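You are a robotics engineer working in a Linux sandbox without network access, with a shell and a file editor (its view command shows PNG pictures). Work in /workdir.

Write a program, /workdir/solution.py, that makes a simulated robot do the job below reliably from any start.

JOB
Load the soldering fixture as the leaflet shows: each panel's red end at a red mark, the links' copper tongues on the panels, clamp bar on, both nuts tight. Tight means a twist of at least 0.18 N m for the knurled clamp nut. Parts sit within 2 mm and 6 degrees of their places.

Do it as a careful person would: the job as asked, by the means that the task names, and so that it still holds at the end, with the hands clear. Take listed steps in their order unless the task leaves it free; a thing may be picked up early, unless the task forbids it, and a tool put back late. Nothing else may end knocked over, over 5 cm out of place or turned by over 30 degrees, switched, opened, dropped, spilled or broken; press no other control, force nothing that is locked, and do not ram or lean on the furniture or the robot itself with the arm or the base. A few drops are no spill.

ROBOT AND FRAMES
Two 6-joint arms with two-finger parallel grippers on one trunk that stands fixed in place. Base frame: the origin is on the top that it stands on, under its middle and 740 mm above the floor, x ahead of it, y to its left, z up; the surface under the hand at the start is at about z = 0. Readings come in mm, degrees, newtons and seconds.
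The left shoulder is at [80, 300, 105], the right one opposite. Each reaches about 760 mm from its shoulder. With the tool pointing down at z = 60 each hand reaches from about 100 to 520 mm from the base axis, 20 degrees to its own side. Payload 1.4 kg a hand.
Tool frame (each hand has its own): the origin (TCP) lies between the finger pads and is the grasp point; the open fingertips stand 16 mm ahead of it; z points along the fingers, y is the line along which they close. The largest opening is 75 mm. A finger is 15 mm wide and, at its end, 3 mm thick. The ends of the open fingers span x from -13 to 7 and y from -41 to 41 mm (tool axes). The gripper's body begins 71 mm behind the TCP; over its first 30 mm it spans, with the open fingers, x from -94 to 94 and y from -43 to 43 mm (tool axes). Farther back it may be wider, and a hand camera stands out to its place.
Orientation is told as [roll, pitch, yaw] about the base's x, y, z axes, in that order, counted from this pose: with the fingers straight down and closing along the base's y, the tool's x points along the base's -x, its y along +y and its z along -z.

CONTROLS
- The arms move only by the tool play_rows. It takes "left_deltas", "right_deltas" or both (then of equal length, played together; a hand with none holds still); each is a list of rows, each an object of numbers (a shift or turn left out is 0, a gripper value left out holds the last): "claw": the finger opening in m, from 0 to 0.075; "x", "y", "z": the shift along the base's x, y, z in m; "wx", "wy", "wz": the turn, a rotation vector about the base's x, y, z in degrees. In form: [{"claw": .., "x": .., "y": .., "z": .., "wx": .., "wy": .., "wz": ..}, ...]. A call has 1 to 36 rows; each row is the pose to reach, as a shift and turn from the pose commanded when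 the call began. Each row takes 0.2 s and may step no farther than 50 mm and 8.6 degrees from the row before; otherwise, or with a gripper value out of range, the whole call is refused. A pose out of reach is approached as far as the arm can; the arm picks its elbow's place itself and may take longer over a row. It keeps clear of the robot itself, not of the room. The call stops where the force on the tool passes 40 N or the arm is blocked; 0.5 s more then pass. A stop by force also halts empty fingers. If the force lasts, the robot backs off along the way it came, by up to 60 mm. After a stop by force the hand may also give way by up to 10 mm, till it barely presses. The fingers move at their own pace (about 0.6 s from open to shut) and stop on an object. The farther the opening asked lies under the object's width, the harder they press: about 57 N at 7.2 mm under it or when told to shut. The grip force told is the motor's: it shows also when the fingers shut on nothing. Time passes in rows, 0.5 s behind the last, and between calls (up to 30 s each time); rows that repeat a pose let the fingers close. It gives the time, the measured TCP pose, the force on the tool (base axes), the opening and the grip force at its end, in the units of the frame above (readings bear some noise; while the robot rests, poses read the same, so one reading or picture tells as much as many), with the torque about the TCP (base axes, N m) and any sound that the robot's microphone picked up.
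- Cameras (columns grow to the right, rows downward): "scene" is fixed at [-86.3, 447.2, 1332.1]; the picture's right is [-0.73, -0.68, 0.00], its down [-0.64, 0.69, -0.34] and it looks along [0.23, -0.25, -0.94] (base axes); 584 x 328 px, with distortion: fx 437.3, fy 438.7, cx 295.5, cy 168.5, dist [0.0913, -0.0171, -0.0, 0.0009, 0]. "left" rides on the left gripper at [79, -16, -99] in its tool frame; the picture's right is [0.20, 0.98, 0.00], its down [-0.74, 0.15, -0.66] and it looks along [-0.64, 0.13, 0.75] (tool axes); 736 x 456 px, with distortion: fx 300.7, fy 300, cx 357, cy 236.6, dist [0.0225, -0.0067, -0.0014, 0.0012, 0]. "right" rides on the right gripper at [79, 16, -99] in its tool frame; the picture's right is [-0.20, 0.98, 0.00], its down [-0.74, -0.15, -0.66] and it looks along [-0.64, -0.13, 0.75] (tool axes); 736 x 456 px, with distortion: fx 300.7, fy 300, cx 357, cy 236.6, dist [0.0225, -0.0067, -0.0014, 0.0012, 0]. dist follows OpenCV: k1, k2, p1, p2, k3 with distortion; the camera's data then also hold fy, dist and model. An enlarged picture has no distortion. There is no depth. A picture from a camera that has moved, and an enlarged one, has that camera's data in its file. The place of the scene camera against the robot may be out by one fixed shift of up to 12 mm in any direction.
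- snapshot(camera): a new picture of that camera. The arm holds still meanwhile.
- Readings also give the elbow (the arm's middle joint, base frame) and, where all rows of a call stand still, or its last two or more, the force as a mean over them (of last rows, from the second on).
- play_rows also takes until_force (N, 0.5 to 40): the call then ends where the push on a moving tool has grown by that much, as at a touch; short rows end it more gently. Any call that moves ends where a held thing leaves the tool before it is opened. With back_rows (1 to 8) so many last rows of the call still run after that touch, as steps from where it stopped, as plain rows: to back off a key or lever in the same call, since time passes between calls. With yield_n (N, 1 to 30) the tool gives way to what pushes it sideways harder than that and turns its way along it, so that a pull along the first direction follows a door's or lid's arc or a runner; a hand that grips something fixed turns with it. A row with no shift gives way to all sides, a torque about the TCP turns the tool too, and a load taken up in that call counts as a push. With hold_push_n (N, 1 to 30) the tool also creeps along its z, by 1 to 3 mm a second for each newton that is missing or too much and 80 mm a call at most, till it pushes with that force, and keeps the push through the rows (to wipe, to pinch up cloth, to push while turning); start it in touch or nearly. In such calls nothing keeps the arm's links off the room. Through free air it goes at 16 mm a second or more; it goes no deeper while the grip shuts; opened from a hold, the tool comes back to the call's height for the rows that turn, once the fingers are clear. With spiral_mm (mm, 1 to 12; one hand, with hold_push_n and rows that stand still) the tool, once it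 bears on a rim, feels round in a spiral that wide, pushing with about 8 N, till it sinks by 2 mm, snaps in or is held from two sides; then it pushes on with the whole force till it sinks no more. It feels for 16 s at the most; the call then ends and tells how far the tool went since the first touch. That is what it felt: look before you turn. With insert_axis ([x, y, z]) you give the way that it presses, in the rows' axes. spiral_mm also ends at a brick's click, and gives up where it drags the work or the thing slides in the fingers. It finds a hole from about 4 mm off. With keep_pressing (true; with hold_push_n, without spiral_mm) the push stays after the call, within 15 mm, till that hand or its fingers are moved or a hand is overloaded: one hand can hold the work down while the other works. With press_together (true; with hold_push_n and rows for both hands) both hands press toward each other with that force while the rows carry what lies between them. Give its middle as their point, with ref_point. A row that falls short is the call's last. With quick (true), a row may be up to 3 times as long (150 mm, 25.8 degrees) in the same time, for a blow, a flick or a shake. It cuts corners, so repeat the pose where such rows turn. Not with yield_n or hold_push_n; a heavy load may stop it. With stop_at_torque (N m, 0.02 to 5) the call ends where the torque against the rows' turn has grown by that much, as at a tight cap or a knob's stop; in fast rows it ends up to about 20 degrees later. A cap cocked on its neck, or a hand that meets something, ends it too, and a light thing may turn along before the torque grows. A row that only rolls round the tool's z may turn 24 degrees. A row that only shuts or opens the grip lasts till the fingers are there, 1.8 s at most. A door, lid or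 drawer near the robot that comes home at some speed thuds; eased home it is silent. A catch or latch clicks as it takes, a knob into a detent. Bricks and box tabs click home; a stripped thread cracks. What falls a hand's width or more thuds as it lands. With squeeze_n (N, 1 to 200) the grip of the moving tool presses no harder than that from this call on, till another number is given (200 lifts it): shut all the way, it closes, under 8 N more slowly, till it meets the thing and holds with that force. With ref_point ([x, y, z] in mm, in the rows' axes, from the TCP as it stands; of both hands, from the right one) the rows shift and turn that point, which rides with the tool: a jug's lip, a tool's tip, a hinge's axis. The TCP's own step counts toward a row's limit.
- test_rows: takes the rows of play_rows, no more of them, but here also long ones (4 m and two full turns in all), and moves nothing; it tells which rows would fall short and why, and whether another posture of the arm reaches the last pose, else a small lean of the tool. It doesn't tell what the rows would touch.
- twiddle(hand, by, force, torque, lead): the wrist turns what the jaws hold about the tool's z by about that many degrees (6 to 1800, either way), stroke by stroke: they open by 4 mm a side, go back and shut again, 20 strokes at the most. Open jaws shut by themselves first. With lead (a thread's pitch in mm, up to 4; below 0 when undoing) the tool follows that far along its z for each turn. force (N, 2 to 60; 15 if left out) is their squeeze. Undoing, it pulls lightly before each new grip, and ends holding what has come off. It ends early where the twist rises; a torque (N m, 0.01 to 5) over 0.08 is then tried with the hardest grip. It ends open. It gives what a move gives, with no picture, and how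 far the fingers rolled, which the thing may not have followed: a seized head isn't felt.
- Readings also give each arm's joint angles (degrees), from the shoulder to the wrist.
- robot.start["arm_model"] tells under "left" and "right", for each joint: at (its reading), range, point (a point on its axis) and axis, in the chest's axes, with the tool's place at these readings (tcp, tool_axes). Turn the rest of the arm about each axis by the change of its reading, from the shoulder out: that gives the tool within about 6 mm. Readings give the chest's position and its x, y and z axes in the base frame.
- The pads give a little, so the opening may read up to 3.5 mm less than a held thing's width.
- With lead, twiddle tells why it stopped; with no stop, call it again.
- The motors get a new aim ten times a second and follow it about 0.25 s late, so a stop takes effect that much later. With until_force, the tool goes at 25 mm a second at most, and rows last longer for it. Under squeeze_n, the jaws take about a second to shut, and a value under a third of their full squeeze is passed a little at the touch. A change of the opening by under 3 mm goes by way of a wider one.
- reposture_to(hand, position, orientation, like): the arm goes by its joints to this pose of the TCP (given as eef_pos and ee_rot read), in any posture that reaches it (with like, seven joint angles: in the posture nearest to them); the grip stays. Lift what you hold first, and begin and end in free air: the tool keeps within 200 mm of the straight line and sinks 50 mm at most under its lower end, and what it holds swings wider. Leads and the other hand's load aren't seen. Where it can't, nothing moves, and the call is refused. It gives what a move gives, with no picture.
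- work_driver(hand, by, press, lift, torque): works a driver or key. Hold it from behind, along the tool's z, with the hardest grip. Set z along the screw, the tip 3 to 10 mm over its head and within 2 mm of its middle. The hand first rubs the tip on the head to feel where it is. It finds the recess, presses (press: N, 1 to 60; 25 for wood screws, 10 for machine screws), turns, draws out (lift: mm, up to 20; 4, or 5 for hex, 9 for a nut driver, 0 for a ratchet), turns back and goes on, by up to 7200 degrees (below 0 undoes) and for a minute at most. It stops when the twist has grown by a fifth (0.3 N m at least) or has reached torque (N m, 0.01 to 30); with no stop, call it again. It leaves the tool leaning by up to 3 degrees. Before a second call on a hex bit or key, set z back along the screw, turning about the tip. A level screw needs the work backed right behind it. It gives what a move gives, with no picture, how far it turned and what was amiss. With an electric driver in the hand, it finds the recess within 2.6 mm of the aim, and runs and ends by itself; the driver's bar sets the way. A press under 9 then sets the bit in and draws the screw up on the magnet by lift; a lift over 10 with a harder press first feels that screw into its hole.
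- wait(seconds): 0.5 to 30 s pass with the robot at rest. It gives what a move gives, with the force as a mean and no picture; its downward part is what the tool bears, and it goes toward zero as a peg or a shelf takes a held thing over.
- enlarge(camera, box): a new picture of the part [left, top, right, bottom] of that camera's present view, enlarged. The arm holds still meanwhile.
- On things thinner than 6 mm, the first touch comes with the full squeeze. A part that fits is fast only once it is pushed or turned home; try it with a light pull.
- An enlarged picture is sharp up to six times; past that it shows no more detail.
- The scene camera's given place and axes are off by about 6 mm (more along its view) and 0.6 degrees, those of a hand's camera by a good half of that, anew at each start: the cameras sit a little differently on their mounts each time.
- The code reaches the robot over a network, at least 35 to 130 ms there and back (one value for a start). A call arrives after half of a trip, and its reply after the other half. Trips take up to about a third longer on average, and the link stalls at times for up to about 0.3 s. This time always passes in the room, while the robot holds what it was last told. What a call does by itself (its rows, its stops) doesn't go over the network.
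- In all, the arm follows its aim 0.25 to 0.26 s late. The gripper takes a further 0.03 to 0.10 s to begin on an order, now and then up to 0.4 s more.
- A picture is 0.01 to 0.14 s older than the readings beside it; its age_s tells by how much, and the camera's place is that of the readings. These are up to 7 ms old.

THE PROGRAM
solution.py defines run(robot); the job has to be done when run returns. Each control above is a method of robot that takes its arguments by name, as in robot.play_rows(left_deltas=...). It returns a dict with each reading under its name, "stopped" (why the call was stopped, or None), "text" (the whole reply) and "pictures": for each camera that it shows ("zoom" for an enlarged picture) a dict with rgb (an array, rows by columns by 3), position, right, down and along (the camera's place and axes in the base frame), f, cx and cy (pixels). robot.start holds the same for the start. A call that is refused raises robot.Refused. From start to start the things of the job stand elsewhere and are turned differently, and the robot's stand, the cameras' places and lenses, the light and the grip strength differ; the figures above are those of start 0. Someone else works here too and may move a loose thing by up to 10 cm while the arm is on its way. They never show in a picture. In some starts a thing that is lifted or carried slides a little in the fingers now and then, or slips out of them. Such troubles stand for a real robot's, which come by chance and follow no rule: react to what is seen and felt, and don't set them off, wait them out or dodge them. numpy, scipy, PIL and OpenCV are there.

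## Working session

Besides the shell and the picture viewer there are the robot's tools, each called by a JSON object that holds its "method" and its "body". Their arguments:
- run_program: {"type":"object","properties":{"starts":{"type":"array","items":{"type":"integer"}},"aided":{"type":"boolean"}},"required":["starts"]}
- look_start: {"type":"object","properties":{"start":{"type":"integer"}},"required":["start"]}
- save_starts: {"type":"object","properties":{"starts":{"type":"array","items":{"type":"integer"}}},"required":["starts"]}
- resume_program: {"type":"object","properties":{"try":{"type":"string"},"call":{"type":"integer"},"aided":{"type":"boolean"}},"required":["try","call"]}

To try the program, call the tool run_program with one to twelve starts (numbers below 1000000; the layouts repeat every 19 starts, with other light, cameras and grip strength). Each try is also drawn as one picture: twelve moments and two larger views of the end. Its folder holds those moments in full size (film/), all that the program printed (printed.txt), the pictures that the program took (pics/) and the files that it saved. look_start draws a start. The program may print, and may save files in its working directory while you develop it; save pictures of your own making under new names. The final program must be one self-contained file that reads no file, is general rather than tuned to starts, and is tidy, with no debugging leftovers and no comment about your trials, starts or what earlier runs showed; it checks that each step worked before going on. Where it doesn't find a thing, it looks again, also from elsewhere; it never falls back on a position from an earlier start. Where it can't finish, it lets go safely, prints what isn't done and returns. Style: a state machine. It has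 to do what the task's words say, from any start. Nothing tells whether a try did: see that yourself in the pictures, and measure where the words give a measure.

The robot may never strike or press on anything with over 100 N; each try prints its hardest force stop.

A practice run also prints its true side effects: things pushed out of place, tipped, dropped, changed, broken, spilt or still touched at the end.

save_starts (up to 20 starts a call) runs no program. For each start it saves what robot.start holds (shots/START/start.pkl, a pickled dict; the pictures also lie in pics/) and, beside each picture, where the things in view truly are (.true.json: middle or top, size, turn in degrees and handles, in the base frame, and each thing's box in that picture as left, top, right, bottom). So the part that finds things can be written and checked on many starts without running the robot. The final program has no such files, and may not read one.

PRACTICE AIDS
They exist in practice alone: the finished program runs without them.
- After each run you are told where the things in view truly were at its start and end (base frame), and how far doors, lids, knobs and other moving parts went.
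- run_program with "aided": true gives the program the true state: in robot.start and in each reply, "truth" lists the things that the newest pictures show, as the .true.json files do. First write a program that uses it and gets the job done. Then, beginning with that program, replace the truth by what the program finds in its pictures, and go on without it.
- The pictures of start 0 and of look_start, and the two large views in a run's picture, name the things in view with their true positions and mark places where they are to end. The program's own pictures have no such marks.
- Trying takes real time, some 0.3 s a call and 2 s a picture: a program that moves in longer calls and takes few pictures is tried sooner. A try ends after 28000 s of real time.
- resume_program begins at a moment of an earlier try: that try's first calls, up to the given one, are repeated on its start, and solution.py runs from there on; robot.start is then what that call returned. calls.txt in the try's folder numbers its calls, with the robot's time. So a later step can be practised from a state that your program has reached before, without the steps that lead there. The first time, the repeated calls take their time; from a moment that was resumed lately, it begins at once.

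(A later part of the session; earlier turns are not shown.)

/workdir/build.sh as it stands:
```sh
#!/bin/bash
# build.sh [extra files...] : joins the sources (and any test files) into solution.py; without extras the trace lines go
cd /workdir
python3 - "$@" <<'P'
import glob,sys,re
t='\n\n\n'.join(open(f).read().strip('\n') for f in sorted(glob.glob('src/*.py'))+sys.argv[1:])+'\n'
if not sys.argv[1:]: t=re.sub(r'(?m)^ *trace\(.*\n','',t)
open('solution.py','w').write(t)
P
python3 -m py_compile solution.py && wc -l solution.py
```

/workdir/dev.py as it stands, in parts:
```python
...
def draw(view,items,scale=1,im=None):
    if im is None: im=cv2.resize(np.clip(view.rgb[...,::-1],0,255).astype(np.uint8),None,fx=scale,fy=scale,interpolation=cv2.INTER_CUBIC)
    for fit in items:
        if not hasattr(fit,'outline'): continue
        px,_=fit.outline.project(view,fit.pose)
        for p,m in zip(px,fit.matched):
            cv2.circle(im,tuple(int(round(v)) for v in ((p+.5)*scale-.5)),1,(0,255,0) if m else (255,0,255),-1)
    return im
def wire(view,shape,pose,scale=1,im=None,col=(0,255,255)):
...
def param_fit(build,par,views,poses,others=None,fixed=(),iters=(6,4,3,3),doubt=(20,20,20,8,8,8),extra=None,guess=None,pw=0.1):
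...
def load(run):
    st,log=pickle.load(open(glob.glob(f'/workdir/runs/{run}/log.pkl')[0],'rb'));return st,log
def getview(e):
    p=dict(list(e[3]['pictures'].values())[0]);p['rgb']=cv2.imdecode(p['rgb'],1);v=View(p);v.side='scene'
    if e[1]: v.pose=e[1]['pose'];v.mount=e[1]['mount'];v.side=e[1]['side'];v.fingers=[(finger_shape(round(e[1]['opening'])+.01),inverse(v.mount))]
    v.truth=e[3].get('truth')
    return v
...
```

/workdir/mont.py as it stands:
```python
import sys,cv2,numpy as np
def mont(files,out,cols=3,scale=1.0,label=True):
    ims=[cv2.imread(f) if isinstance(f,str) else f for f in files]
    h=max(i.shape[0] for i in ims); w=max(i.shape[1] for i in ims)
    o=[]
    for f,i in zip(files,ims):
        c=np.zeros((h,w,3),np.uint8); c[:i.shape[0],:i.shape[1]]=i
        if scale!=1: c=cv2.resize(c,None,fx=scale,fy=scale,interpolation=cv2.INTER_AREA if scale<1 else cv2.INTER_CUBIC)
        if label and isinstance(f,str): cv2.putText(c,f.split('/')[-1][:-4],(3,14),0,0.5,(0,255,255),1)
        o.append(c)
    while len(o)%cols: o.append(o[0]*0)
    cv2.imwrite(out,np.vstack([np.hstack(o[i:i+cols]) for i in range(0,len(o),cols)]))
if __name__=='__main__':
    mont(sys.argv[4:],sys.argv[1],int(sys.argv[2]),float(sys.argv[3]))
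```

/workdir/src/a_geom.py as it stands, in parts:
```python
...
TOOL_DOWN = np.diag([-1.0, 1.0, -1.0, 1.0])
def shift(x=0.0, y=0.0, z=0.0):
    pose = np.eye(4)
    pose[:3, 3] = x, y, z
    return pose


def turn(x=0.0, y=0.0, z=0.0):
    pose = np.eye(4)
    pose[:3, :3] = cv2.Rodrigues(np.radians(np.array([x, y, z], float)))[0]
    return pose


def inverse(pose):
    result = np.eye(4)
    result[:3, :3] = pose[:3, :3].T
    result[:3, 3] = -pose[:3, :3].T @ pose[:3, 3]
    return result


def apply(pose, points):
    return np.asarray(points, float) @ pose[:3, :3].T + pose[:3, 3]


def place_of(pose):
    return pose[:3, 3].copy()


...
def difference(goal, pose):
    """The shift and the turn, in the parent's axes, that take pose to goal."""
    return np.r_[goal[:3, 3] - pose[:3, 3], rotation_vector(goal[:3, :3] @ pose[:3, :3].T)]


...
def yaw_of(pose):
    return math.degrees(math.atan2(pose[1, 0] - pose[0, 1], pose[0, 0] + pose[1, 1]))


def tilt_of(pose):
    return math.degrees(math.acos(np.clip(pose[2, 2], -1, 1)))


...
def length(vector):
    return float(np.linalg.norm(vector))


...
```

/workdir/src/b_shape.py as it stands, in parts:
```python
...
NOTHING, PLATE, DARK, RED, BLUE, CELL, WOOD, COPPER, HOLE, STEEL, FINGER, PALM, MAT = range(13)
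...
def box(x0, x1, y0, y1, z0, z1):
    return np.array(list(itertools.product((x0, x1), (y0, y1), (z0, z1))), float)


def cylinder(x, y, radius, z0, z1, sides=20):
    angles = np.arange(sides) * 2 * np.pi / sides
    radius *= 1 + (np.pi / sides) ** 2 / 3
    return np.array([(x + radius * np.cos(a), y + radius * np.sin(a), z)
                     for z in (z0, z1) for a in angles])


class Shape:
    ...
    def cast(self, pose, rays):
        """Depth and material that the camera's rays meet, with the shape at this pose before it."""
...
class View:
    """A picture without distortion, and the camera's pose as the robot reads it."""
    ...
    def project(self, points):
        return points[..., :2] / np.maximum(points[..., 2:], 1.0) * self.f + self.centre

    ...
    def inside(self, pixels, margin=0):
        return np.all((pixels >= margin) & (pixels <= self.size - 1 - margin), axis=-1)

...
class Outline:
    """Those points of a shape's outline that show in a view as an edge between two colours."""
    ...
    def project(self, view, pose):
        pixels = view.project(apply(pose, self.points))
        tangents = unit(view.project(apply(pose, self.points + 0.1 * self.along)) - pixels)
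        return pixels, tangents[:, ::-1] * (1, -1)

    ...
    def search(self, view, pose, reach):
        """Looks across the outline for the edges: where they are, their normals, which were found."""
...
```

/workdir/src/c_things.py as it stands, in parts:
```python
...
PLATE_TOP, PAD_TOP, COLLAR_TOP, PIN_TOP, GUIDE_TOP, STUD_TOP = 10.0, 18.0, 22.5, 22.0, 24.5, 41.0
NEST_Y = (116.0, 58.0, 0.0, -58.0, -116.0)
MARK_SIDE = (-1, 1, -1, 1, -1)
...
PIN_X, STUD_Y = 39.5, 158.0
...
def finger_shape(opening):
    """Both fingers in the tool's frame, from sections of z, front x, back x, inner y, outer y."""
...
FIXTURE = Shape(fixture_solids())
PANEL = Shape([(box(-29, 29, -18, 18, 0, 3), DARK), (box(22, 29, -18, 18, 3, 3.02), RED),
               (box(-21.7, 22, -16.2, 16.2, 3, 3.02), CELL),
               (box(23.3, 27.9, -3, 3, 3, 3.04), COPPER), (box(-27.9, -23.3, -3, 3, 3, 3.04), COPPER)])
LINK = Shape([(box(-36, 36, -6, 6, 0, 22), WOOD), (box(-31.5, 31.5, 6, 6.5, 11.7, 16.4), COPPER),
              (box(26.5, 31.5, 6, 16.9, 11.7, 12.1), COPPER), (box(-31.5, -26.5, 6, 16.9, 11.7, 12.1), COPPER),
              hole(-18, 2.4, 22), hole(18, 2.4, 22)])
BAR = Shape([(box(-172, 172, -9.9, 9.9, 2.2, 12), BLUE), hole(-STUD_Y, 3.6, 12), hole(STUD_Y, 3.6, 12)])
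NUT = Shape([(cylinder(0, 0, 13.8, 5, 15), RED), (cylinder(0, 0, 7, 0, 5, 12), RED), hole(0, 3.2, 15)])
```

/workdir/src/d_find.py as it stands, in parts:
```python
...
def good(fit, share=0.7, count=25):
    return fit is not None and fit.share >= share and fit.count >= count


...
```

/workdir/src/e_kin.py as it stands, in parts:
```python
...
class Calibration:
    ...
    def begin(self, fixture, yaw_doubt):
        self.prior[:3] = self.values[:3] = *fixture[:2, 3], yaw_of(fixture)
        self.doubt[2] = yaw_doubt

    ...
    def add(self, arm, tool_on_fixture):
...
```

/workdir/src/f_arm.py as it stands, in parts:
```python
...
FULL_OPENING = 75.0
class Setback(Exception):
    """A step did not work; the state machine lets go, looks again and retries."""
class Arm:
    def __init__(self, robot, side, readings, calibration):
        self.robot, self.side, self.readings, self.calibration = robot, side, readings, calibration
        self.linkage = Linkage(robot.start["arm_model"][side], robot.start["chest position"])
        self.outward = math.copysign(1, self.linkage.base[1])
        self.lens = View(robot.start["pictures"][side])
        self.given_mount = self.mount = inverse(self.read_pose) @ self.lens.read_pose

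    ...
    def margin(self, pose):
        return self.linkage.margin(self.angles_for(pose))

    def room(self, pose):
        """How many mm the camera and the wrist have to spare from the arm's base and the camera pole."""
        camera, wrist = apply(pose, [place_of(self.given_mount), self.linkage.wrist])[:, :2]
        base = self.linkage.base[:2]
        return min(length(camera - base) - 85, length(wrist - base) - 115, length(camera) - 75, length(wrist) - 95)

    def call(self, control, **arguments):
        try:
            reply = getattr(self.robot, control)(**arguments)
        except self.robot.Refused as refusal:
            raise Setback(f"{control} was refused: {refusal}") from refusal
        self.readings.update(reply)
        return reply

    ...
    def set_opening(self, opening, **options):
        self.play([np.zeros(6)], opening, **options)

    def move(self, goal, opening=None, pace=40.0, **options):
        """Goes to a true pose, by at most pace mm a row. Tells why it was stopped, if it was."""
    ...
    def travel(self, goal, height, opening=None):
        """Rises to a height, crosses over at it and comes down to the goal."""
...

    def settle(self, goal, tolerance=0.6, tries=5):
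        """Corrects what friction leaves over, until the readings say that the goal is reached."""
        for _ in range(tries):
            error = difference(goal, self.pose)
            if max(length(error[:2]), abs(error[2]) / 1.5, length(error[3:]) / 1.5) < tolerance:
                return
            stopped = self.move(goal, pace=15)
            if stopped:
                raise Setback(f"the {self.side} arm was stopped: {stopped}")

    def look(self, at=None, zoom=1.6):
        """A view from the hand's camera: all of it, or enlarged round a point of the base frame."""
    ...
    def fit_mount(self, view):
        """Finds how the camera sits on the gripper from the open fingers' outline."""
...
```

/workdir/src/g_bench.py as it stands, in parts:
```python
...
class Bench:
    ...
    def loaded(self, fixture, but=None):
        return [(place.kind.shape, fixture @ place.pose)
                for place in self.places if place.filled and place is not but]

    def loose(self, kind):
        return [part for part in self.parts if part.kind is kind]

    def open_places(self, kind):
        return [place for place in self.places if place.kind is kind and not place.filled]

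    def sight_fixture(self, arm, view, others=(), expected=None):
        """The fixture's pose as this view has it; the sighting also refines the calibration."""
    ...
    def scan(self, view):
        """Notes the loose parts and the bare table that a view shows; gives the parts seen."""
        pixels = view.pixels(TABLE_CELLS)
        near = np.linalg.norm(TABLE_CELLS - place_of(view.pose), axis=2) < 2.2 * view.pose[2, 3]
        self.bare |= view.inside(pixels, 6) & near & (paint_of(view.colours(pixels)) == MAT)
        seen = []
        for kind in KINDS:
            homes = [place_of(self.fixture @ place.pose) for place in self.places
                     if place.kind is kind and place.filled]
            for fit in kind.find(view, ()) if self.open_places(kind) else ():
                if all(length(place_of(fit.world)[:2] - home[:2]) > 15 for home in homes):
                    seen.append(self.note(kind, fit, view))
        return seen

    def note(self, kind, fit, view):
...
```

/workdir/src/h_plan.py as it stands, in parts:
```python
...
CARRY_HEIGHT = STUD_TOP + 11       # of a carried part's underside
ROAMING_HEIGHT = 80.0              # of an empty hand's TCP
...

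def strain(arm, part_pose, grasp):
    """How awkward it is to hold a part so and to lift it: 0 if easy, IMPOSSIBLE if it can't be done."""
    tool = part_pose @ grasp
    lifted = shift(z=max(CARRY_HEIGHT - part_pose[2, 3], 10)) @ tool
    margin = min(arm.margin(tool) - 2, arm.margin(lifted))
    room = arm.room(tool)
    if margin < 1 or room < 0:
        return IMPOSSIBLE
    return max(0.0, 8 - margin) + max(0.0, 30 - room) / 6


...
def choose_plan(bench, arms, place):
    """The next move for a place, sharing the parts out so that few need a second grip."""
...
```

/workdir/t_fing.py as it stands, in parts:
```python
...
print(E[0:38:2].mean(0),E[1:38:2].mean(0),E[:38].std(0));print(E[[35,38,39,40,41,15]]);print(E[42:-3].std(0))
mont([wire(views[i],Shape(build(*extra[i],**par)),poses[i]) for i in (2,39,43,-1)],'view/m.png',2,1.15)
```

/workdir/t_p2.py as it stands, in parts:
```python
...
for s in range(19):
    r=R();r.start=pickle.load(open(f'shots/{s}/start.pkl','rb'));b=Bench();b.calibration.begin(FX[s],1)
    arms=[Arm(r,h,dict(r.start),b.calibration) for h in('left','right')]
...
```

```bash
cd /workdir && cat > src/i_job.py <<'E'
# ----------------------------------------------------------------------------------------------
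# The job, as a state machine. Each state is a method that returns the next state.
# ----------------------------------------------------------------------------------------------

class State(enum.Enum):
    FIT_CAMERAS = enum.auto()
    FIND_FIXTURE = enum.auto()
    CALIBRATE_ARMS = enum.auto()
    SURVEY = enum.auto()
    CHOOSE = enum.auto()
    APPROACH = enum.auto()
    GRASP = enum.auto()
    CARRY = enum.auto()
    SET_DOWN = enum.auto()
    SEAT = enum.auto()
    TIGHTEN = enum.auto()
    VERIFY = enum.auto()
    RECOVER = enum.auto()
    FINISH = enum.auto()
    DONE = enum.auto()


class Job:
    def __init__(self, robot):
        self.robot, self.bench = robot, Bench()
        readings = dict(robot.start)
        self.arms = [Arm(robot, side, readings, self.bench.calibration) for side in ("left", "right")]
        self.arm = self.arms[0]
        self.place = self.plan = None
        self.held = None     # the pose of the part in the hand, in the tool's frame

    def run(self, state=State.FIT_CAMERAS):
        while state is not State.DONE:
            trace("STATE", self, state)
            try:
                state = getattr(self, state.name.lower())()
            except Setback as setback:
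                print(f"{self.place.name if self.place else 'Setting up'}: {setback}")
                state = State.RECOVER

    # Getting to know the robot and the bench.

    def use(self, arm):
        """Makes this the working arm, with the other one out of its way."""
        if arm is not self.arm:
            self.arm.park()
            self.arm = arm

    def look_from(self, arm, pose):
        self.use(arm)
        arm.travel(pose, ROAMING_HEIGHT, FULL_OPENING)
        return arm.look()

    def fit_cameras(self):
        for arm in self.arms:
            for swing, roll in ((25, -90), (50, -45), (75, -90), (40, 0), (0, -90)):
                arm.travel(arm.lookout(swing, roll=roll), ROAMING_HEIGHT, FULL_OPENING)
                if arm.fit_mount(arm.look()):
                    break
            trace("mount", arm.side, swing, difference(arm.mount, arm.given_mount))
            arm.park()
        return State.FIND_FIXTURE

    def find_fixture(self):
        fit = find_fixture(View(self.robot.snapshot(camera="scene")["pictures"]["scene"]), 1.0)
        for swing, arm in itertools.product((-10, -40, 20, -65), self.arms):
            trace("find", fit)
            if fit:
                break
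            fit = find_fixture(self.look_from(arm, arm.lookout(swing)), 4.0)
        if not fit:
            return State.FINISH
        self.bench.calibration.begin(fit.world, 2.0)
        return State.CALIBRATE_ARMS

    def calibrate_arms(self):
        for arm in self.arms:
            sightings = 0
            for pose in fixture_lookouts(self.bench, arm):
                view = self.look_from(arm, pose)
                fit = find_fixture(view, 2.0 if sightings else 4.0, near=self.bench.fixture)
                trace("calibrate", view, fit)
                if fit:
                    self.bench.calibration.add(arm, inverse(arm.mount @ fit.pose))
                    view.pose = arm.pose @ arm.mount
                    self.bench.scan(view)
                    sightings += 1
                if sightings == 3:
                    break
        return State.SURVEY

    def survey(self):
        for arm in self.arms[::-1]:
            for swing in (-45, -10, 25, 60, 90):
                if all(len(self.bench.loose(kind)) >= len(self.bench.open_places(kind)) for kind in KINDS):
                    return State.CHOOSE
                self.bench.scan(self.look_from(arm, arm.lookout(swing)))
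        return State.CHOOSE

    # Fetching a part.

    def choose(self):
        self.place = next((place for place in self.bench.places if not place.filled), None)
        if self.place is None or not self.bench.loose(self.place.kind):
            return State.FINISH
        self.plan = choose_plan(self.bench, self.arms, self.place)
        trace("plan", self.place.name, self.plan)
        return State.APPROACH if self.plan else State.FINISH

    def approach(self):
        self.use(self.plan.arm)
        arm, part, kind = self.arm, self.plan.part, self.place.kind
        expected = part.pose
        arm.travel(shift(z=kind.height - kind.tip_height + 22) @ part.pose @ self.plan.grasp, ROAMING_HEIGHT,
                   FULL_OPENING)
        if part not in self.bench.scan(arm.look()):
            self.bench.parts.remove(part)
            return State.CHOOSE
        change = difference(part.pose, expected)
        trace("approach", change)
        return State.GRASP if length(change[:3]) < 12 and length(change[3:]) < 12 else State.CHOOSE

    def grasp(self):
        arm, part, kind, grasp = self.arm, self.plan.part, self.place.kind, self.plan.grasp
        arm.travel(shift(z=kind.height - kind.tip_height + 6) @ part.pose @ grasp, 0, kind.opening)
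        view = arm.look(place_of(part.pose))
        fit = locate(view, kind.shape, [part.pose], (4, 4, 3, 1.5, 1.5, 4), span=5)
        trace("pregrasp", view, fit, part.pose)
        if not good(fit):
            raise Setback("it is no longer under the hand")
        part.pose = fit.world
        arm.settle(part.pose @ grasp, 1.0, tries=3)
        trace("at grasp", difference(part.pose @ grasp, arm.pose), arm.force)
        arm.set_opening(0, squeeze_n=kind.squeeze)
        trace("closed", arm.opening, difference(part.pose @ grasp, arm.pose), arm.force)
        if not kind.width - 4.5 < arm.opening < kind.width + 2:
            raise Setback("the fingers did not close on it")
        self.held = inverse(grasp)
        return State.CARRY

    def carry(self):
        arm, kind = self.arm, self.place.kind
        height = CARRY_HEIGHT + inverse(self.held)[2, 3]
        arm.travel(shift(z=kind.entry + 12) @ self.plan.goal @ inverse(self.held), height)
        return State.SEAT if self.plan.direct else State.SET_DOWN

    def see_held(self, view, others=()):
        """Finds how the part sits in the fingers; gives its pose in the base frame."""
        guess = self.arm.pose @ self.held
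        fit = locate(view, self.place.kind.shape, [guess], (4, 1.5, 3, 2, 4, 2), others, span=5)
        trace("held", view, fit, guess)
        if not good(fit, 0.6):
            raise Setback("it is not seen in the fingers")
        self.held = inverse(self.arm.pose) @ fit.world
        return fit.world

    def set_down(self):
        arm, kind = self.arm, self.place.kind
        self.see_held(arm.look(place_of(arm.pose @ self.held)))
        arm.settle(self.plan.goal @ inverse(self.held), 1.0, tries=3)
        arm.set_opening(kind.opening)
        self.plan.part.pose, self.plan.part.merit, self.held = self.plan.goal, 0.0, None
        arm.move(shift(z=25) @ arm.pose)
        return State.CHOOSE

    def seat(self):
        arm, kind = self.arm, self.place.kind
        home = min((self.place.pose @ turn(z=twin) for twin in kind.twins),
                   key=lambda pose: length(difference(self.bench.fixture @ pose, self.plan.goal)))
        heights = [kind.entry + 4, kind.entry + 1.5, 0]
        for _ in range(12):
            view = arm.look(place_of(arm.pose @ self.held))
            before = arm.pose
            part = self.see_held(view, [(FIXTURE, self.bench.fixture), *self.bench.loaded(self.bench.fixture)])
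            fixture = self.bench.sight_fixture(arm, view, [(kind.shape, part)])
            error = difference(inverse(fixture @ home) @ part, np.eye(4))
            trace("seat", error, arm.force)
            target = arm.pose @ inverse(before) @ fixture @ home
            off = length(error[:2]) + kind.span * math.radians(abs(error[5]))
            if error[2] < 1.0:
                break
            height = -0.5 if off < 0.8 and error[2] < kind.entry + 4 or error[2] < kind.entry else kind.entry + 2
            arm.move(shift(z=height) @ target @ inverse(self.held), pace=4)
        if kind is NUTS:
            return State.TIGHTEN
        arm.set_opening(kind.width + 10)
        self.held = None
        arm.move(shift(z=kind.height - kind.tip_height + 12) @ arm.pose)
        return State.VERIFY

    def tighten(self):
        arm = self.arm
        for _ in range(4):
            reply = arm.call("twiddle", hand=arm.side, by=1800, lead=1.0, torque=0.3)
            trace("twiddle", reply["text"])
            if reply["stopped"]:
                break
        self.held = None
        arm.move(shift(z=25) @ arm.pose)
        return State.VERIFY

    def verify(self):
        arm, kind = self.arm, self.place.kind
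        view = arm.look(place_of(self.plan.goal))
        fixture = self.bench.sight_fixture(arm, view, [(kind.shape, self.plan.goal)])
        home = fixture @ self.place.pose
        fit = locate(view, kind.shape, [home], (3, 3, 3, 3, 3, 4), [(FIXTURE, fixture), *self.bench.loaded(fixture)], span=5)
        trace("verify", view, fit, home)
        self.place.filled = True
        self.bench.parts.remove(self.plan.part)
        return State.CHOOSE

    def recover(self):
        return State.FINISH

    def finish(self):
        for arm in self.arms:
            arm.park()
        missing = [place.name for place in self.bench.places if not place.filled]
        print("Not done: " + ", ".join(missing) if missing else "The fixture is loaded and clamped.")
        return State.DONE


def run(robot):
    Job(robot).run()
E
python3 - <<'P'
s=open('src/f_arm.py').read()
s=s.replace('''    def settle(self''','''    def lookout(self, swing, radius=270.0, roll=-90.0):
        """A high pose to look from; swing and roll count away from the other arm."""
        return (shift(*self.linkage.base[:2]) @ turn(z=swing * self.outward) @ shift(radius, 0, 150)
                @ turn(z=roll * self.outward) @ TOOL_DOWN)

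    def park(self):
        if length(difference(self.lookout(45), self.pose)) > 25:
            self.travel(self.lookout(45), 120)

    def settle(self''')
open('src/f_arm.py','w').write(s)
s=open('src/h_plan.py').read()
s=s.replace('''def strain(''','''def in_sight(arm, pose, points):
    """How large these points' surroundings would show in the hand's camera; 0 where hidden."""
    seen = apply(inverse(pose @ arm.mount), points)
    hidden = np.isfinite(finger_shape(FULL_OPENING).cast(inverse(arm.mount), seen)[0])
    return (arm.lens.inside(arm.lens.project(seen), 25) & ~hidden) * 300 / np.linalg.norm(seen, axis=1)


def fixture_lookouts(bench, arm):
    """Poses with a good view of the fixture, the best first, each unlike the ones before it."""
    points = apply(bench.fixture, list(itertools.product((-55, 0, 55), range(-170, 171, 34), [PLATE_TOP])))
    settings = [np.array(setting) for setting in itertools.product(range(-75, 50, 15), (200, 260, 320), (-90, -45, 0, 45))
                if arm.margin(arm.lookout(*setting)) > 6 and arm.room(arm.lookout(*setting)) > 30]
    settings.sort(key=lambda setting: -in_sight(arm, arm.lookout(*setting), points).sum())
    for _ in range(6):
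        best = settings[0]
        yield arm.lookout(*best)
        settings = [setting for setting in settings if length((setting - best) / (30, 100, 70)) > 1]


def strain(''')
open('src/h_plan.py','w').write(s)
s=open('src/g_bench.py').read()
s=s.replace('''                    seen.append(self.note(kind, fit, view))
''','''                    seen.append(self.note(kind, fit, view))
                    trace("  seen " + kind.name, view, fit)
''')
open('src/g_bench.py','w').write(s)
P
cat > rec.py <<'E'
# ---- development recorder ----
import pickle as _pickle, time as _time, os as _os
class _Rec:
    def __init__(s,robot):
        s._r=robot; s.start=robot.start; s.Refused=robot.Refused; s.log=[]; s.n=0
    def __getattr__(s,name):
        def f(**k):
            s.n+=1
            o=getattr(s._r,name)(**k)
            o2=dict(o); o2['pictures']={c:{**p,'rgb':cv2.imencode('.png',p['rgb'])[1]} for c,p in o.get('pictures',{}).items()}
            s.log.append([name,{},k,o2,[]])
            if o.get('stopped'): trace('  stopped',name,o['stopped'])
            for line in o.get('text','').splitlines():
                if 'sound' in line.lower() or 'heard' in line.lower(): trace('  SOUND',line[:200])
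            return o
        return f
_look=Arm.look
def _look2(self,*a,**k):
    v=_look(self,*a,**k); v.n=len(self.robot.log)-1
    self.robot.log[-1][1].update(pose=v.pose,mount=self.mount,opening=self.opening,side=self.side); return v
Arm.look=_look2
_locate=locate
_SH={'FIXTURE':FIXTURE,'PANEL':PANEL,'LINK':LINK,'BAR':BAR,'NUT':NUT}
def _nm(sh): return next((k for k,v in _SH.items() if v is sh),None)
def locate(view,shape,guesses,doubt,others=(),*a,**k):
    f=_locate(view,shape,guesses,doubt,others,*a,**k)
    if f is not None: f.args=(_nm(shape),guesses,doubt,[(_nm(s),p) for s,p in others],a,k)
    return f
def _p(T): return '(%.1f %.1f %.1f y%.1f t%.1f)'%(*T[:3,3],yaw_of(T),tilt_of(T))
_CK={}
def trace(tag,*a):
    if tag=='STATE':
        job,state=a; b=job.bench; c=b.calibration; a=(state.name,)
        if state.name in ('CHOOSE','SEAT','TIGHTEN','INSPECT'):
            class P(_pickle.Pickler):
                def persistent_id(s,o):
                    if o is REC: return 'REC'
                    if isinstance(o,Kind): return 'K%d'%KINDS.index(o)
                    if isinstance(o,View): return 'V'
                    if isinstance(o,type) and globals().get(o.__name__) is o: return 'C'+o.__name__
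            import io; f=io.BytesIO(); P(f).dump(job); _CK[REC.n]=(state.name,f.getvalue())
        if _CFG.get('stop') and eval(_CFG['stop'],globals(),dict(job=job,state=state,filled=sum(p.filled for p in b.places))): raise _Stop()
    out=[]
    if a and isinstance(a[0],View):
        v,fit=a[:2]
        if hasattr(v,'n') and fit is not None: REC.log[v.n][4].append((tag,fit.pose,getattr(fit,'args',None),v.pose))
        out.append('v%d'%getattr(v,'n',-1)); a=a[1:]
    for x in a:
        if isinstance(x,Fit): out.append('%s sh%.2f n%d m%.0f'%(_p(x.world) if hasattr(x,'world') else '',x.share,x.count,x.merit))
        elif isinstance(x,Plan): out.append('%s %s->%s lean%.0f %s c%.0f'%(x.arm.side,_p(x.part.pose),_p(x.goal),tilt_of(x.grasp@TOOL_DOWN),x.direct,x.cost))
        elif isinstance(x,np.ndarray) and x.shape==(4,4):
            out.append('d'+str(difference(inverse(x)@a[0].world,np.eye(4)).round(1)) if isinstance(a[0],Fit) else _p(x))
        elif isinstance(x,np.ndarray): out.append(str(x.round(1)))
        elif isinstance(x,float): out.append('%.2f'%x)
        else: out.append(str(x))
    _TR.write('%d %s %s\n'%(REC.n,tag,' '.join(' '.join(out).split()))); _TR.flush()
_print=print
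def print(*a): _print(*a); trace('PRINT',*a)
class _Stop(BaseException): pass
_run=run
def run(robot):
    global REC,_TR,_CFG
    np.set_printoptions(precision=2,suppress=True,linewidth=200)
    REC=_Rec(robot); t=_time.time(); _TR=open('trace.txt','w'); _CFG=globals().get('CFG',{})
    try:
        if _CFG.get('resume'):
            d,n=_CFG['resume']; state,blob=_pickle.load(open(f'/workdir/runs/{d}/ck.pkl','rb'))[n]
            st=_pickle.load(open(f'/workdir/runs/{d}/start.pkl','rb')); REC.start=st; REC.n=n
            class U(_pickle.Unpickler):
                def persistent_load(s,i): return REC if i=='REC' else KINDS[int(i[1:])] if i[0]=='K' else None if i=='V' else globals()[i[1:]]
            import io; job=U(io.BytesIO(blob)).load()
            for arm in job.arms: arm.lens=View(st['pictures'][arm.side])
            globals().get('test',lambda job,state: job.run(state))(job,State[state])
        else: _run(REC)
    except _Stop: pass
    finally:
        _pickle.dump((REC.start,REC.log),open('log.pkl','wb')); _pickle.dump(REC.start,open('start.pkl','wb')); _pickle.dump(_CK,open('ck.pkl','wb'))
        print('real s',round(_time.time()-t),'cpu',round(_time.process_time()),'calls',REC.n)
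E
echo "CFG=dict(stop='filled>=2')" > cfg.py; ./build.sh cfg.py rec.py
```

```text
1373 solution.py
```

{"method": "run_program", "body": {"starts": [0], "aided": true}}

```text
start 0: the program ran to its end; ended at 109 s after 80 calls; force stops 0; side effects: none; picture: runs/007_start0/film.png
truly, at the start (base frame, mm): red-tipped solar panel middle [200.0, 389.0, 17.0], turned -91.0 degrees; red-tipped solar panel middle [198.0, 297.0, 17.0], turned 89.0 degrees; red-tipped solar panel middle [264.0, 388.0, 17.0], turned 89.0 degrees; red-tipped solar panel middle [262.0, 296.0, 17.0], turned -91.0 degrees; red-tipped solar panel middle [327.0, 341.0, 17.0], turned -91.0 degrees; tab link middle [104.0, -30.0, 11.0], turned -92.0 degrees; tab link middle [137.0, -188.0, 11.0], turned 110.0 degrees; tab link middle [289.0, -180.0, 15.0], turned -174.0 degrees; tab link middle [306.0, -321.0, 15.0], turned -95.0 degrees; clamp bar middle [394.0, 85.0, 6.0], turned 93.0 degrees; knurled clamp nut middle [369.0, -176.0, 12.0], turned 41.0 degrees; knurled clamp nut middle [352.0, -354.0, 12.0], turned 58.0 degrees; black parts tray middle [314.0, -268.0, 5.0], turned -95.0 degrees; panel rest middle [263.0, 342.0, 8.0], turned -91.0 degrees; leaflet middle [596.0, 60.0, 133.0], turned -90.0 degrees
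truly, at the end (base frame, mm): red-tipped solar panel middle [200.0, 389.0, 17.0], turned -91.0 degrees; red-tipped solar panel middle [198.0, 297.0, 17.0], turned 89.0 degrees; red-tipped solar panel middle [262.0, 176.0, 22.0], turned 0.0 degrees; red-tipped solar panel middle [262.0, 296.0, 17.0], turned -91.0 degrees; red-tipped solar panel middle [262.0, 60.0, 22.0], turned 0.0 degrees; tab link middle [104.0, -30.0, 11.0], turned -92.0 degrees; tab link middle [137.0, -188.0, 11.0], turned 110.0 degrees; tab link middle [289.0, -180.0, 15.0], turned -174.0 degrees; tab link middle [306.0, -321.0, 15.0], turned -95.0 degrees; clamp bar middle [394.0, 85.0, 6.0], turned 93.0 degrees; knurled clamp nut middle [369.0, -176.0, 12.0], turned 41.0 degrees; knurled clamp nut middle [352.0, -354.0, 12.0], turned 58.0 degrees; black parts tray middle [314.0, -268.0, 5.0], turned -95.0 degrees; panel rest middle [263.0, 342.0, 8.0], turned -91.0 degrees; leaflet middle [596.0, 60.0, 133.0], turned -90.0 degrees
real s 126 cpu 12 calls 80
```

```bash
cd /workdir && cat runs/007_start0/trace.txt | grep -v '  seen' | cut -c1-190
```

```text
0 STATE FIT_CAMERAS
2 mount left 25 [ 1.1 0.1 2.3 -0. 0. -0. ]
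5 mount right 25 [ 3. 0.9 -0.5 0.1 -0. 0. ]
6 STATE FIND_FIXTURE
7 find None
9 find (266.6 61.1 1.2 y-0.0 t1.4) sh0.97 n549 m512
9 STATE CALIBRATE_ARMS
11 calibrate v10 (266.0 55.1 2.5 y0.1 t1.3) sh0.98 n843 m809
11 calib left [ 0. 0. -0.1 -0. 0.1 0. ] [259.1 56.6 0.1] [ 0. 0.3 0.3 0.5 -0.6 -0. -0. 0. ]
13 calibrate v12 (258.5 54.7 1.7 y0.1 t0.4) sh0.97 n730 m692
13 calib left [-0.1 0.1 -0.7 0.6 -0.5 0.1] [259.3 57. 0.5] [ 0. 0.2 0.6 0.4 -0.5 0.4 -0.2 0. ]
15 calibrate v14 (260.8 60.5 -1.3 y0.6 t0.6) sh0.98 n625 m593
15 calib left [-0.6 -0.9 -0. -1.2 -0.6 -0.4] [258.2 58.8 0.4] [ 0. -0.3 1.1 0.4 -0.6 0.3 -0.1 0. ]
18 calibrate v17 (255.0 64.7 5.9 y2.7 t0.7) sh0.95 n629 m565
18 calib right [-0.2 -0.2 -0.3 0.2 -0.2 0. ] [260.2 60.2 1. ] [-0. -0. 0.9 -0.5 -0.6 -1.7 0. 0. ]
20 calibrate v19 (258.8 61.5 0.8 y0.9 t0.4) sh0.99 n716 m698
20 calib right [ 0.3 -0.5 -0.3 -0.2 -0.6 0.1] [260.3 60.3 1. ] [-0. -0.1 1.1 -0.7 -0.8 -1.7 0. 0. ]
22 calibrate v21 (261.4 65.3 1.6 y1.0 t0.7) sh0.97 n428 m406
22 calib right [-0.9 -0.9 0.3 -1.4 -0.1 -0. ] [259.5 60.5 0.6] [ 0.3 -0.2 1.2 -0.4 -0.8 -2.4 -0.2 0. ]
22 STATE SURVEY
39 STATE CHOOSE
39 plan panel 1 left (256.6 389.8 10.2 y-90.1 t0.9)->(258.3 176.5 18.0 y-179.4 t0.0) lean0 True c1
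39 STATE APPROACH
43 approach [-0.6 -1. -0. -0.1 0.1 -0.2]
43 STATE GRASP
45 pregrasp v44 (255.0 389.0 10.1 y-90.3 t1.2) sh1.00 n208 m208 d[-0.2 -1. -0.1 -0.3 0.3 0. ]
47 at grasp [ 0.8 0.2 1.3 0.4 -0.2 -0.1] [-0.2 -2. 0.1]
48 closed 35.50 [ 0.6 0.3 1.6 0.4 -0.2 -0. ] [ 0.2 -0.3 -0.3]
48 STATE CARRY
51 STATE SEAT
52 held v51 (259.7 175.3 40.8 y-179.8 t1.1) sh1.00 n174 m173 d[ 0. -0.3 1.8 -1. 0.4 -0.1]
52 fixture v51 (257.0 60.3 -1.5 y0.4 t0.2) sh0.85 n302 m196 d[-2.5 -0.2 -1.5 0.2 -0.2 -0.2]
52 calib left [ 1.2 0.4 0.6 -0.4 0.4 0.5] [259.3 60.1 0.7] [ 0.4 -0.3 1. 0.5 -0.6 0.2 -0.1 0.1]
52 seat [-3.6 0.8 23.8 -0.7 0.5 -0.1] [ 2.8 -0.7 1.6]
54 held v53 (256.7 175.6 24.6 y-179.5 t0.7) sh0.99 n169 m167 d[ 0.1 0. 0.1 -0.1 -0.1 0. ]
54 fixture v53 (258.9 60.2 -0.7 y0.8 t0.1) sh0.80 n276 m138 d[-0.4 0.1 -0.7 0.1 -0.1 0.2]
54 seat [ 0.4 0.5 7.3 -0.5 0.3 -0.3] [ 1.8 -2.1 1.5]
56 held v55 (257.4 176.4 17.3 y-179.5 t0.2) sh0.99 n159 m157 d[-0. -0. -0.1 -0. 0.1 -0.1]
56 fixture v55 (258.8 60.0 -0.7 y0.8 t0.1) sh0.84 n292 m182 d[-0.5 -0.1 -0.7 -0.1 -0.1 0.2]
56 seat [-0.4 -0.4 0.3 0.1 -0. -0.3] [1.1 0.7 0.8]
58 STATE VERIFY
59 fixture v58 (257.3 59.5 -0.5 y0.6 t0.1) sh0.80 n311 m157 d[-2. -0.6 -0.5 0. 0.1 -0. ]
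59 verify v58 (256.2 175.7 16.5 y-179.4 t0.2) sh0.99 n167 m165 d[-0.2 -0.2 -1.1 0.1 -0.1 -0. ]
59 STATE CHOOSE
59 plan panel 3 left (320.5 342.8 7.6 y89.6 t0.8)->(259.3 60.1 18.0 y-179.3 t0.0) lean0 True c2
59 STATE APPROACH
63 approach [-0.6 -0.1 3. -0. -0.4 0.3]
63 STATE GRASP
65 pregrasp v64 (319.8 342.0 10.8 y90.0 t0.5) sh0.99 n202 m198 d[-0.7 0.1 0.3 0.2 0.1 0. ]
66 at grasp [ 0.2 -0. 0.1 -0.2 -0.1 -0.1] [ 1.2 -0.5 2. ]
67 closed 35.40 [ 1. 0.1 1.8 -0.1 -0.3 -0.2] [-0.6 0.2 -0.8]
67 STATE CARRY
70 STATE SEAT
71 held v70 (262.1 58.5 39.5 y-179.6 t0.8) sh0.98 n168 m159 d[-1.1 -0.3 2. 0.5 0.1 -0.2]
71 fixture v70 (258.0 58.6 0.9 y0.7 t0.4) sh0.83 n472 m272 d[-1.3 -1.5 0.9 -0.4 -0.1 0. ]
71 calib left [ 0.8 0.6 -0.3 0.9 0.1 -0.1] [259.3 60.4 0.6] [ 0.5 -0.2 0.9 0.5 -0.6 -0. 0.2 0.1]
71 seat [-4.2 0.4 20.6 0.3 0.3 -0.3] [-0.5 0.5 1.7]
73 held v72 (257.7 59.5 26.8 y-179.3 t0.4) sh0.98 n172 m166 d[ 0.1 0. 0.2 0. -0.1 0. ]
73 fixture v72 (258.1 59.6 0.5 y0.6 t0.3) sh0.81 n433 m231 d[-1.2 -0.8 0.5 -0.3 -0. -0. ]
73 seat [0.4 0.3 8.3 0.1 0. 0.1] [1.7 1.1 1.8]
75 held v74 (257.9 58.9 20.8 y-179.4 t0.5) sh0.94 n160 m140 d[-0. -0. -0. -0. 0. -0.]
75 fixture v74 (257.7 59.4 0.2 y0.6 t0.2) sh0.81 n428 m230 d[-1.6 -1. 0.2 -0.2 0. -0. ]
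75 seat [-0.2 0.6 2.6 0.2 0.3 0. ] [ 0.6 -0.2 2.5]
77 held v76 (258.4 60.2 17.0 y-179.5 t0.2) sh0.99 n151 m149 d[-0.1 -0. -0.1 0.1 0.1 -0.1]
77 fixture v76 (258.0 59.8 0.4 y0.6 t0.3) sh0.79 n409 m189 d[-1.3 -0.5 0.4 -0.2 -0.1 0. ]
77 seat [-0.5 -0.2 -1.4 -0.2 0.1 -0.1] [ 1.5 -1.2 3.9]
79 STATE VERIFY
80 fixture v79 (257.6 60.2 1.1 y0.5 t0.2) sh0.77 n405 m165 d[-1.7 -0.2 1.1 -0.1 0.1 -0. ]
80 verify v79 (257.8 60.4 17.9 y-179.6 t0.4) sh0.99 n170 m166 d[-0.2 -0.1 -1.2 0.2 -0.1 -0.1]
80 PRINT real s 126 cpu 12 calls 80
```

```bash
cd /workdir && cat > show.py <<'E'
# show.py run cols scale [w] n... : views with their fits
from dev import *
a=sys.argv[1:];run,cols,sc=a[0],int(a[1]),float(a[2]);mode=a[3] if not a[3].isdigit() else 'p'
st,log=load(run+'*');ims=[]
for n in map(int,[x for x in a[3:] if x.isdigit()]):
    e=log[n];v=getview(e);im=draw(v,[],sc)
    for tag,pose,args,vp in e[4]:
        if not args or mode=='r': continue
        sh=globals()[args[0]]
        if mode=='w': wire(v,sh,pose,sc,im)
        else:
            o=Outline(v,sh,pose,v.fingers+[(globals()[s],inverse(vp)@p) for s,p in args[3] if s],5)
            if not len(o): continue
            ed,nr,f=o.search(v,pose,3);px=o.project(v,pose)[0];m=f&(abs(np.sum((ed-px)*nr,1))<1.5)
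            for p,k in zip(px,m): cv2.circle(im,tuple(int(round(x)) for x in ((p+.5)*sc-.5)),1,(0,255,0) if k else (255,0,255),-1)
    cv2.putText(im,f'{n} {v.side}',(3,12),0,.45,(0,255,255));ims.append(im)
H=max(i.shape[0] for i in ims);W=max(i.shape[1] for i in ims)
out=np.zeros((H*-(-len(ims)//cols),W*cols,3),np.uint8)
for k,i in enumerate(ims): out[k//cols*H:][:i.shape[0],k%cols*W:][:,:i.shape[1]]=i
cv2.imwrite('view/m.png',out)
E
python3 show.py 007 2 1 44 53 72 79
```

```text
(no output)
```

View /workdir/view/m.png

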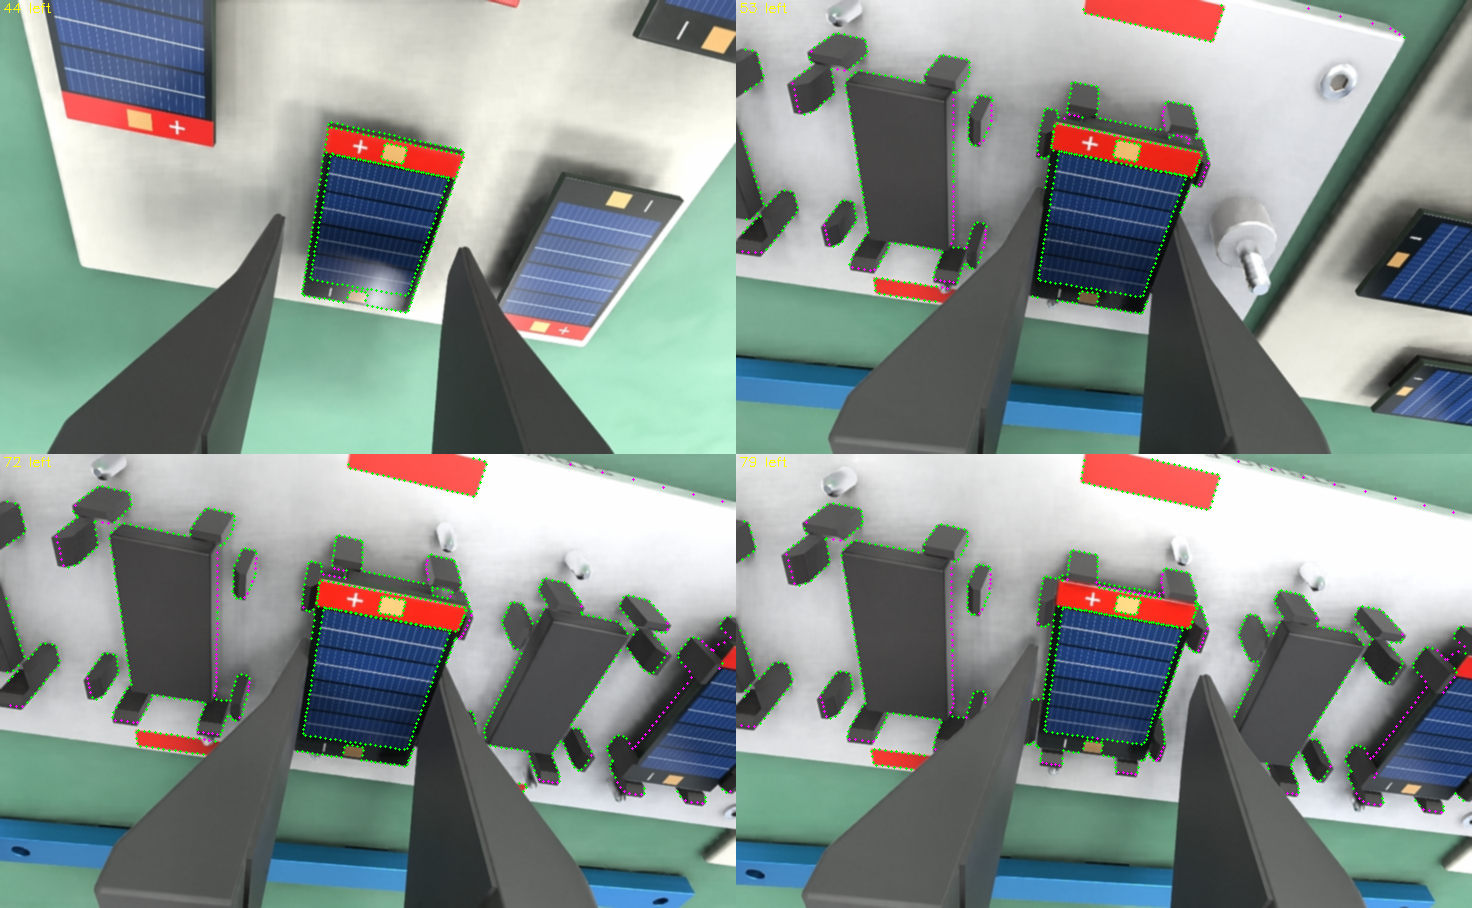

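```bash
cd /workdir && cat > t_c.py <<'E'
from dev import *
st,log=load('007*');ims=[]
for n,(x0,y0,x1,y1) in ((72,(30,0,280,170)),(72,(420,50,736,220)),(72,(30,170,280,340)),(72,(420,200,736,370))):
    v=getview(log[n]);p=list(log[n][3]['pictures'].values())[0];im=cv2.imdecode(p['rgb'],1)[...,::-1]
    im=(255*(im/255.)**.6).astype(np.uint8)
    ims.append(cv2.resize(im[y0:y1,x0:x1],None,fx=2.6,fy=2.6,interpolation=cv2.INTER_CUBIC))
cv2.imwrite('view/m.png',np.vstack([np.hstack(ims[:2]),np.hstack(ims[2:])]))
E
python3 t_c.py
```

```text
(no output)
```

View /workdir/view/m.png

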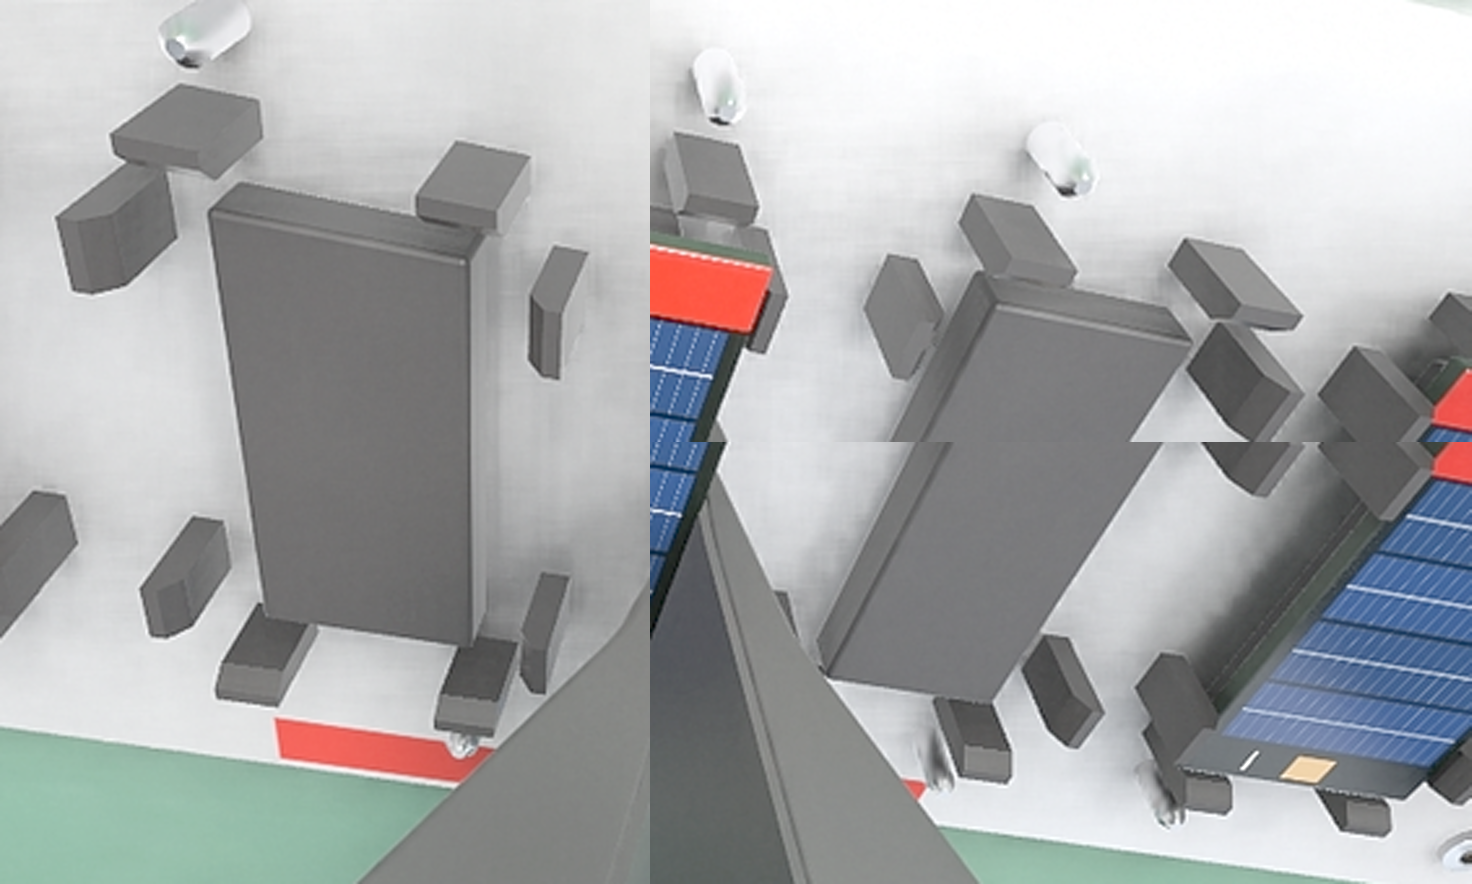

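```bash
cd /workdir && cat > t_refit.py <<'E'
from dev import *
def build(bot,px,py,mx,mw,ml,pdx,pdy,pdz,gx,gy,ex,ey,w,t,h,h1,c):
    P=10.
    solids = [(box(-66, 66, -184, 184, bot-1, bot), MAT), (box(-px, px, -py, py, bot, P), PLATE)]
    g=((0,P),(t,P),(0,h1),(c,h),(t,h))
    for side,y in zip(MARK_SIDE,NEST_Y):
        solids.append((box(side*mx-mw, side*mx+mw, y - ml, y + ml, P, P + 0.05), RED))
        solids.append((box(-pdx, pdx, y - pdy, y + pdy, P, pdz), DARK))
        for a, b in itertools.product((-1, 1), repeat=2):
            solids += [(np.array([(gx * a + ww, y + b * (gy + u), z) for ww in (-w, w) for u, z in g]), DARK), (np.array([(a * (ex + u), y + ey * b + ww, z) for ww in (-w, w) for u, z in g]), DARK)]
    for y in (-STUD_Y, STUD_Y):
        solids.append((cylinder(0, y, 9, P, COLLAR_TOP, 12), STEEL));solids.append((cylinder(0, y, 3, COLLAR_TOP, STUD_TOP, 8), STEEL))
    return solids
par=dict(bot=-2.,px=59.5,py=177.5,mx=53.5,mw=4,ml=16,pdx=24.8,pdy=11.85,pdz=17,gx=21,gy=18.5,ex=29.5,ey=12.5,w=3.5,t=3.5,h=23.5,h1=20.5,c=2)
V=[];P=[];O=[]
for r in sys.argv[1:]:
  st,log=load(r+'*')
  for e in log:
    for tag,pose,args,vp in e[4]:
        if args and args[0]=='FIXTURE':
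            v=getview(e);V.append(v);P.append(pose);O.append(v.fingers+[(globals()[s],inverse(vp)@p) for s,p in args[3] if s])
print(len(V))
par,P=param_fit(build,par,V,P,O,iters=(6,5,4,3,3))
E
python3 t_refit.py 007
```

```text
15
med 0.0945179778716187 9697 {'bot': -1.97, 'px': 59.78, 'py': 177.67, 'mx': 53.43, 'mw': 4.0, 'ml': 15.99, 'pdx': 24.66, 'pdy': 11.75, 'pdz': 17.69, 'gx': 20.97, 'gy': 18.49, 'ex': 29.45, 'ey': 12.5, 'w': 3.5, 't': 3.53, 'h': 24.06, 'h1': 21.35, 'c': 1.78}
```

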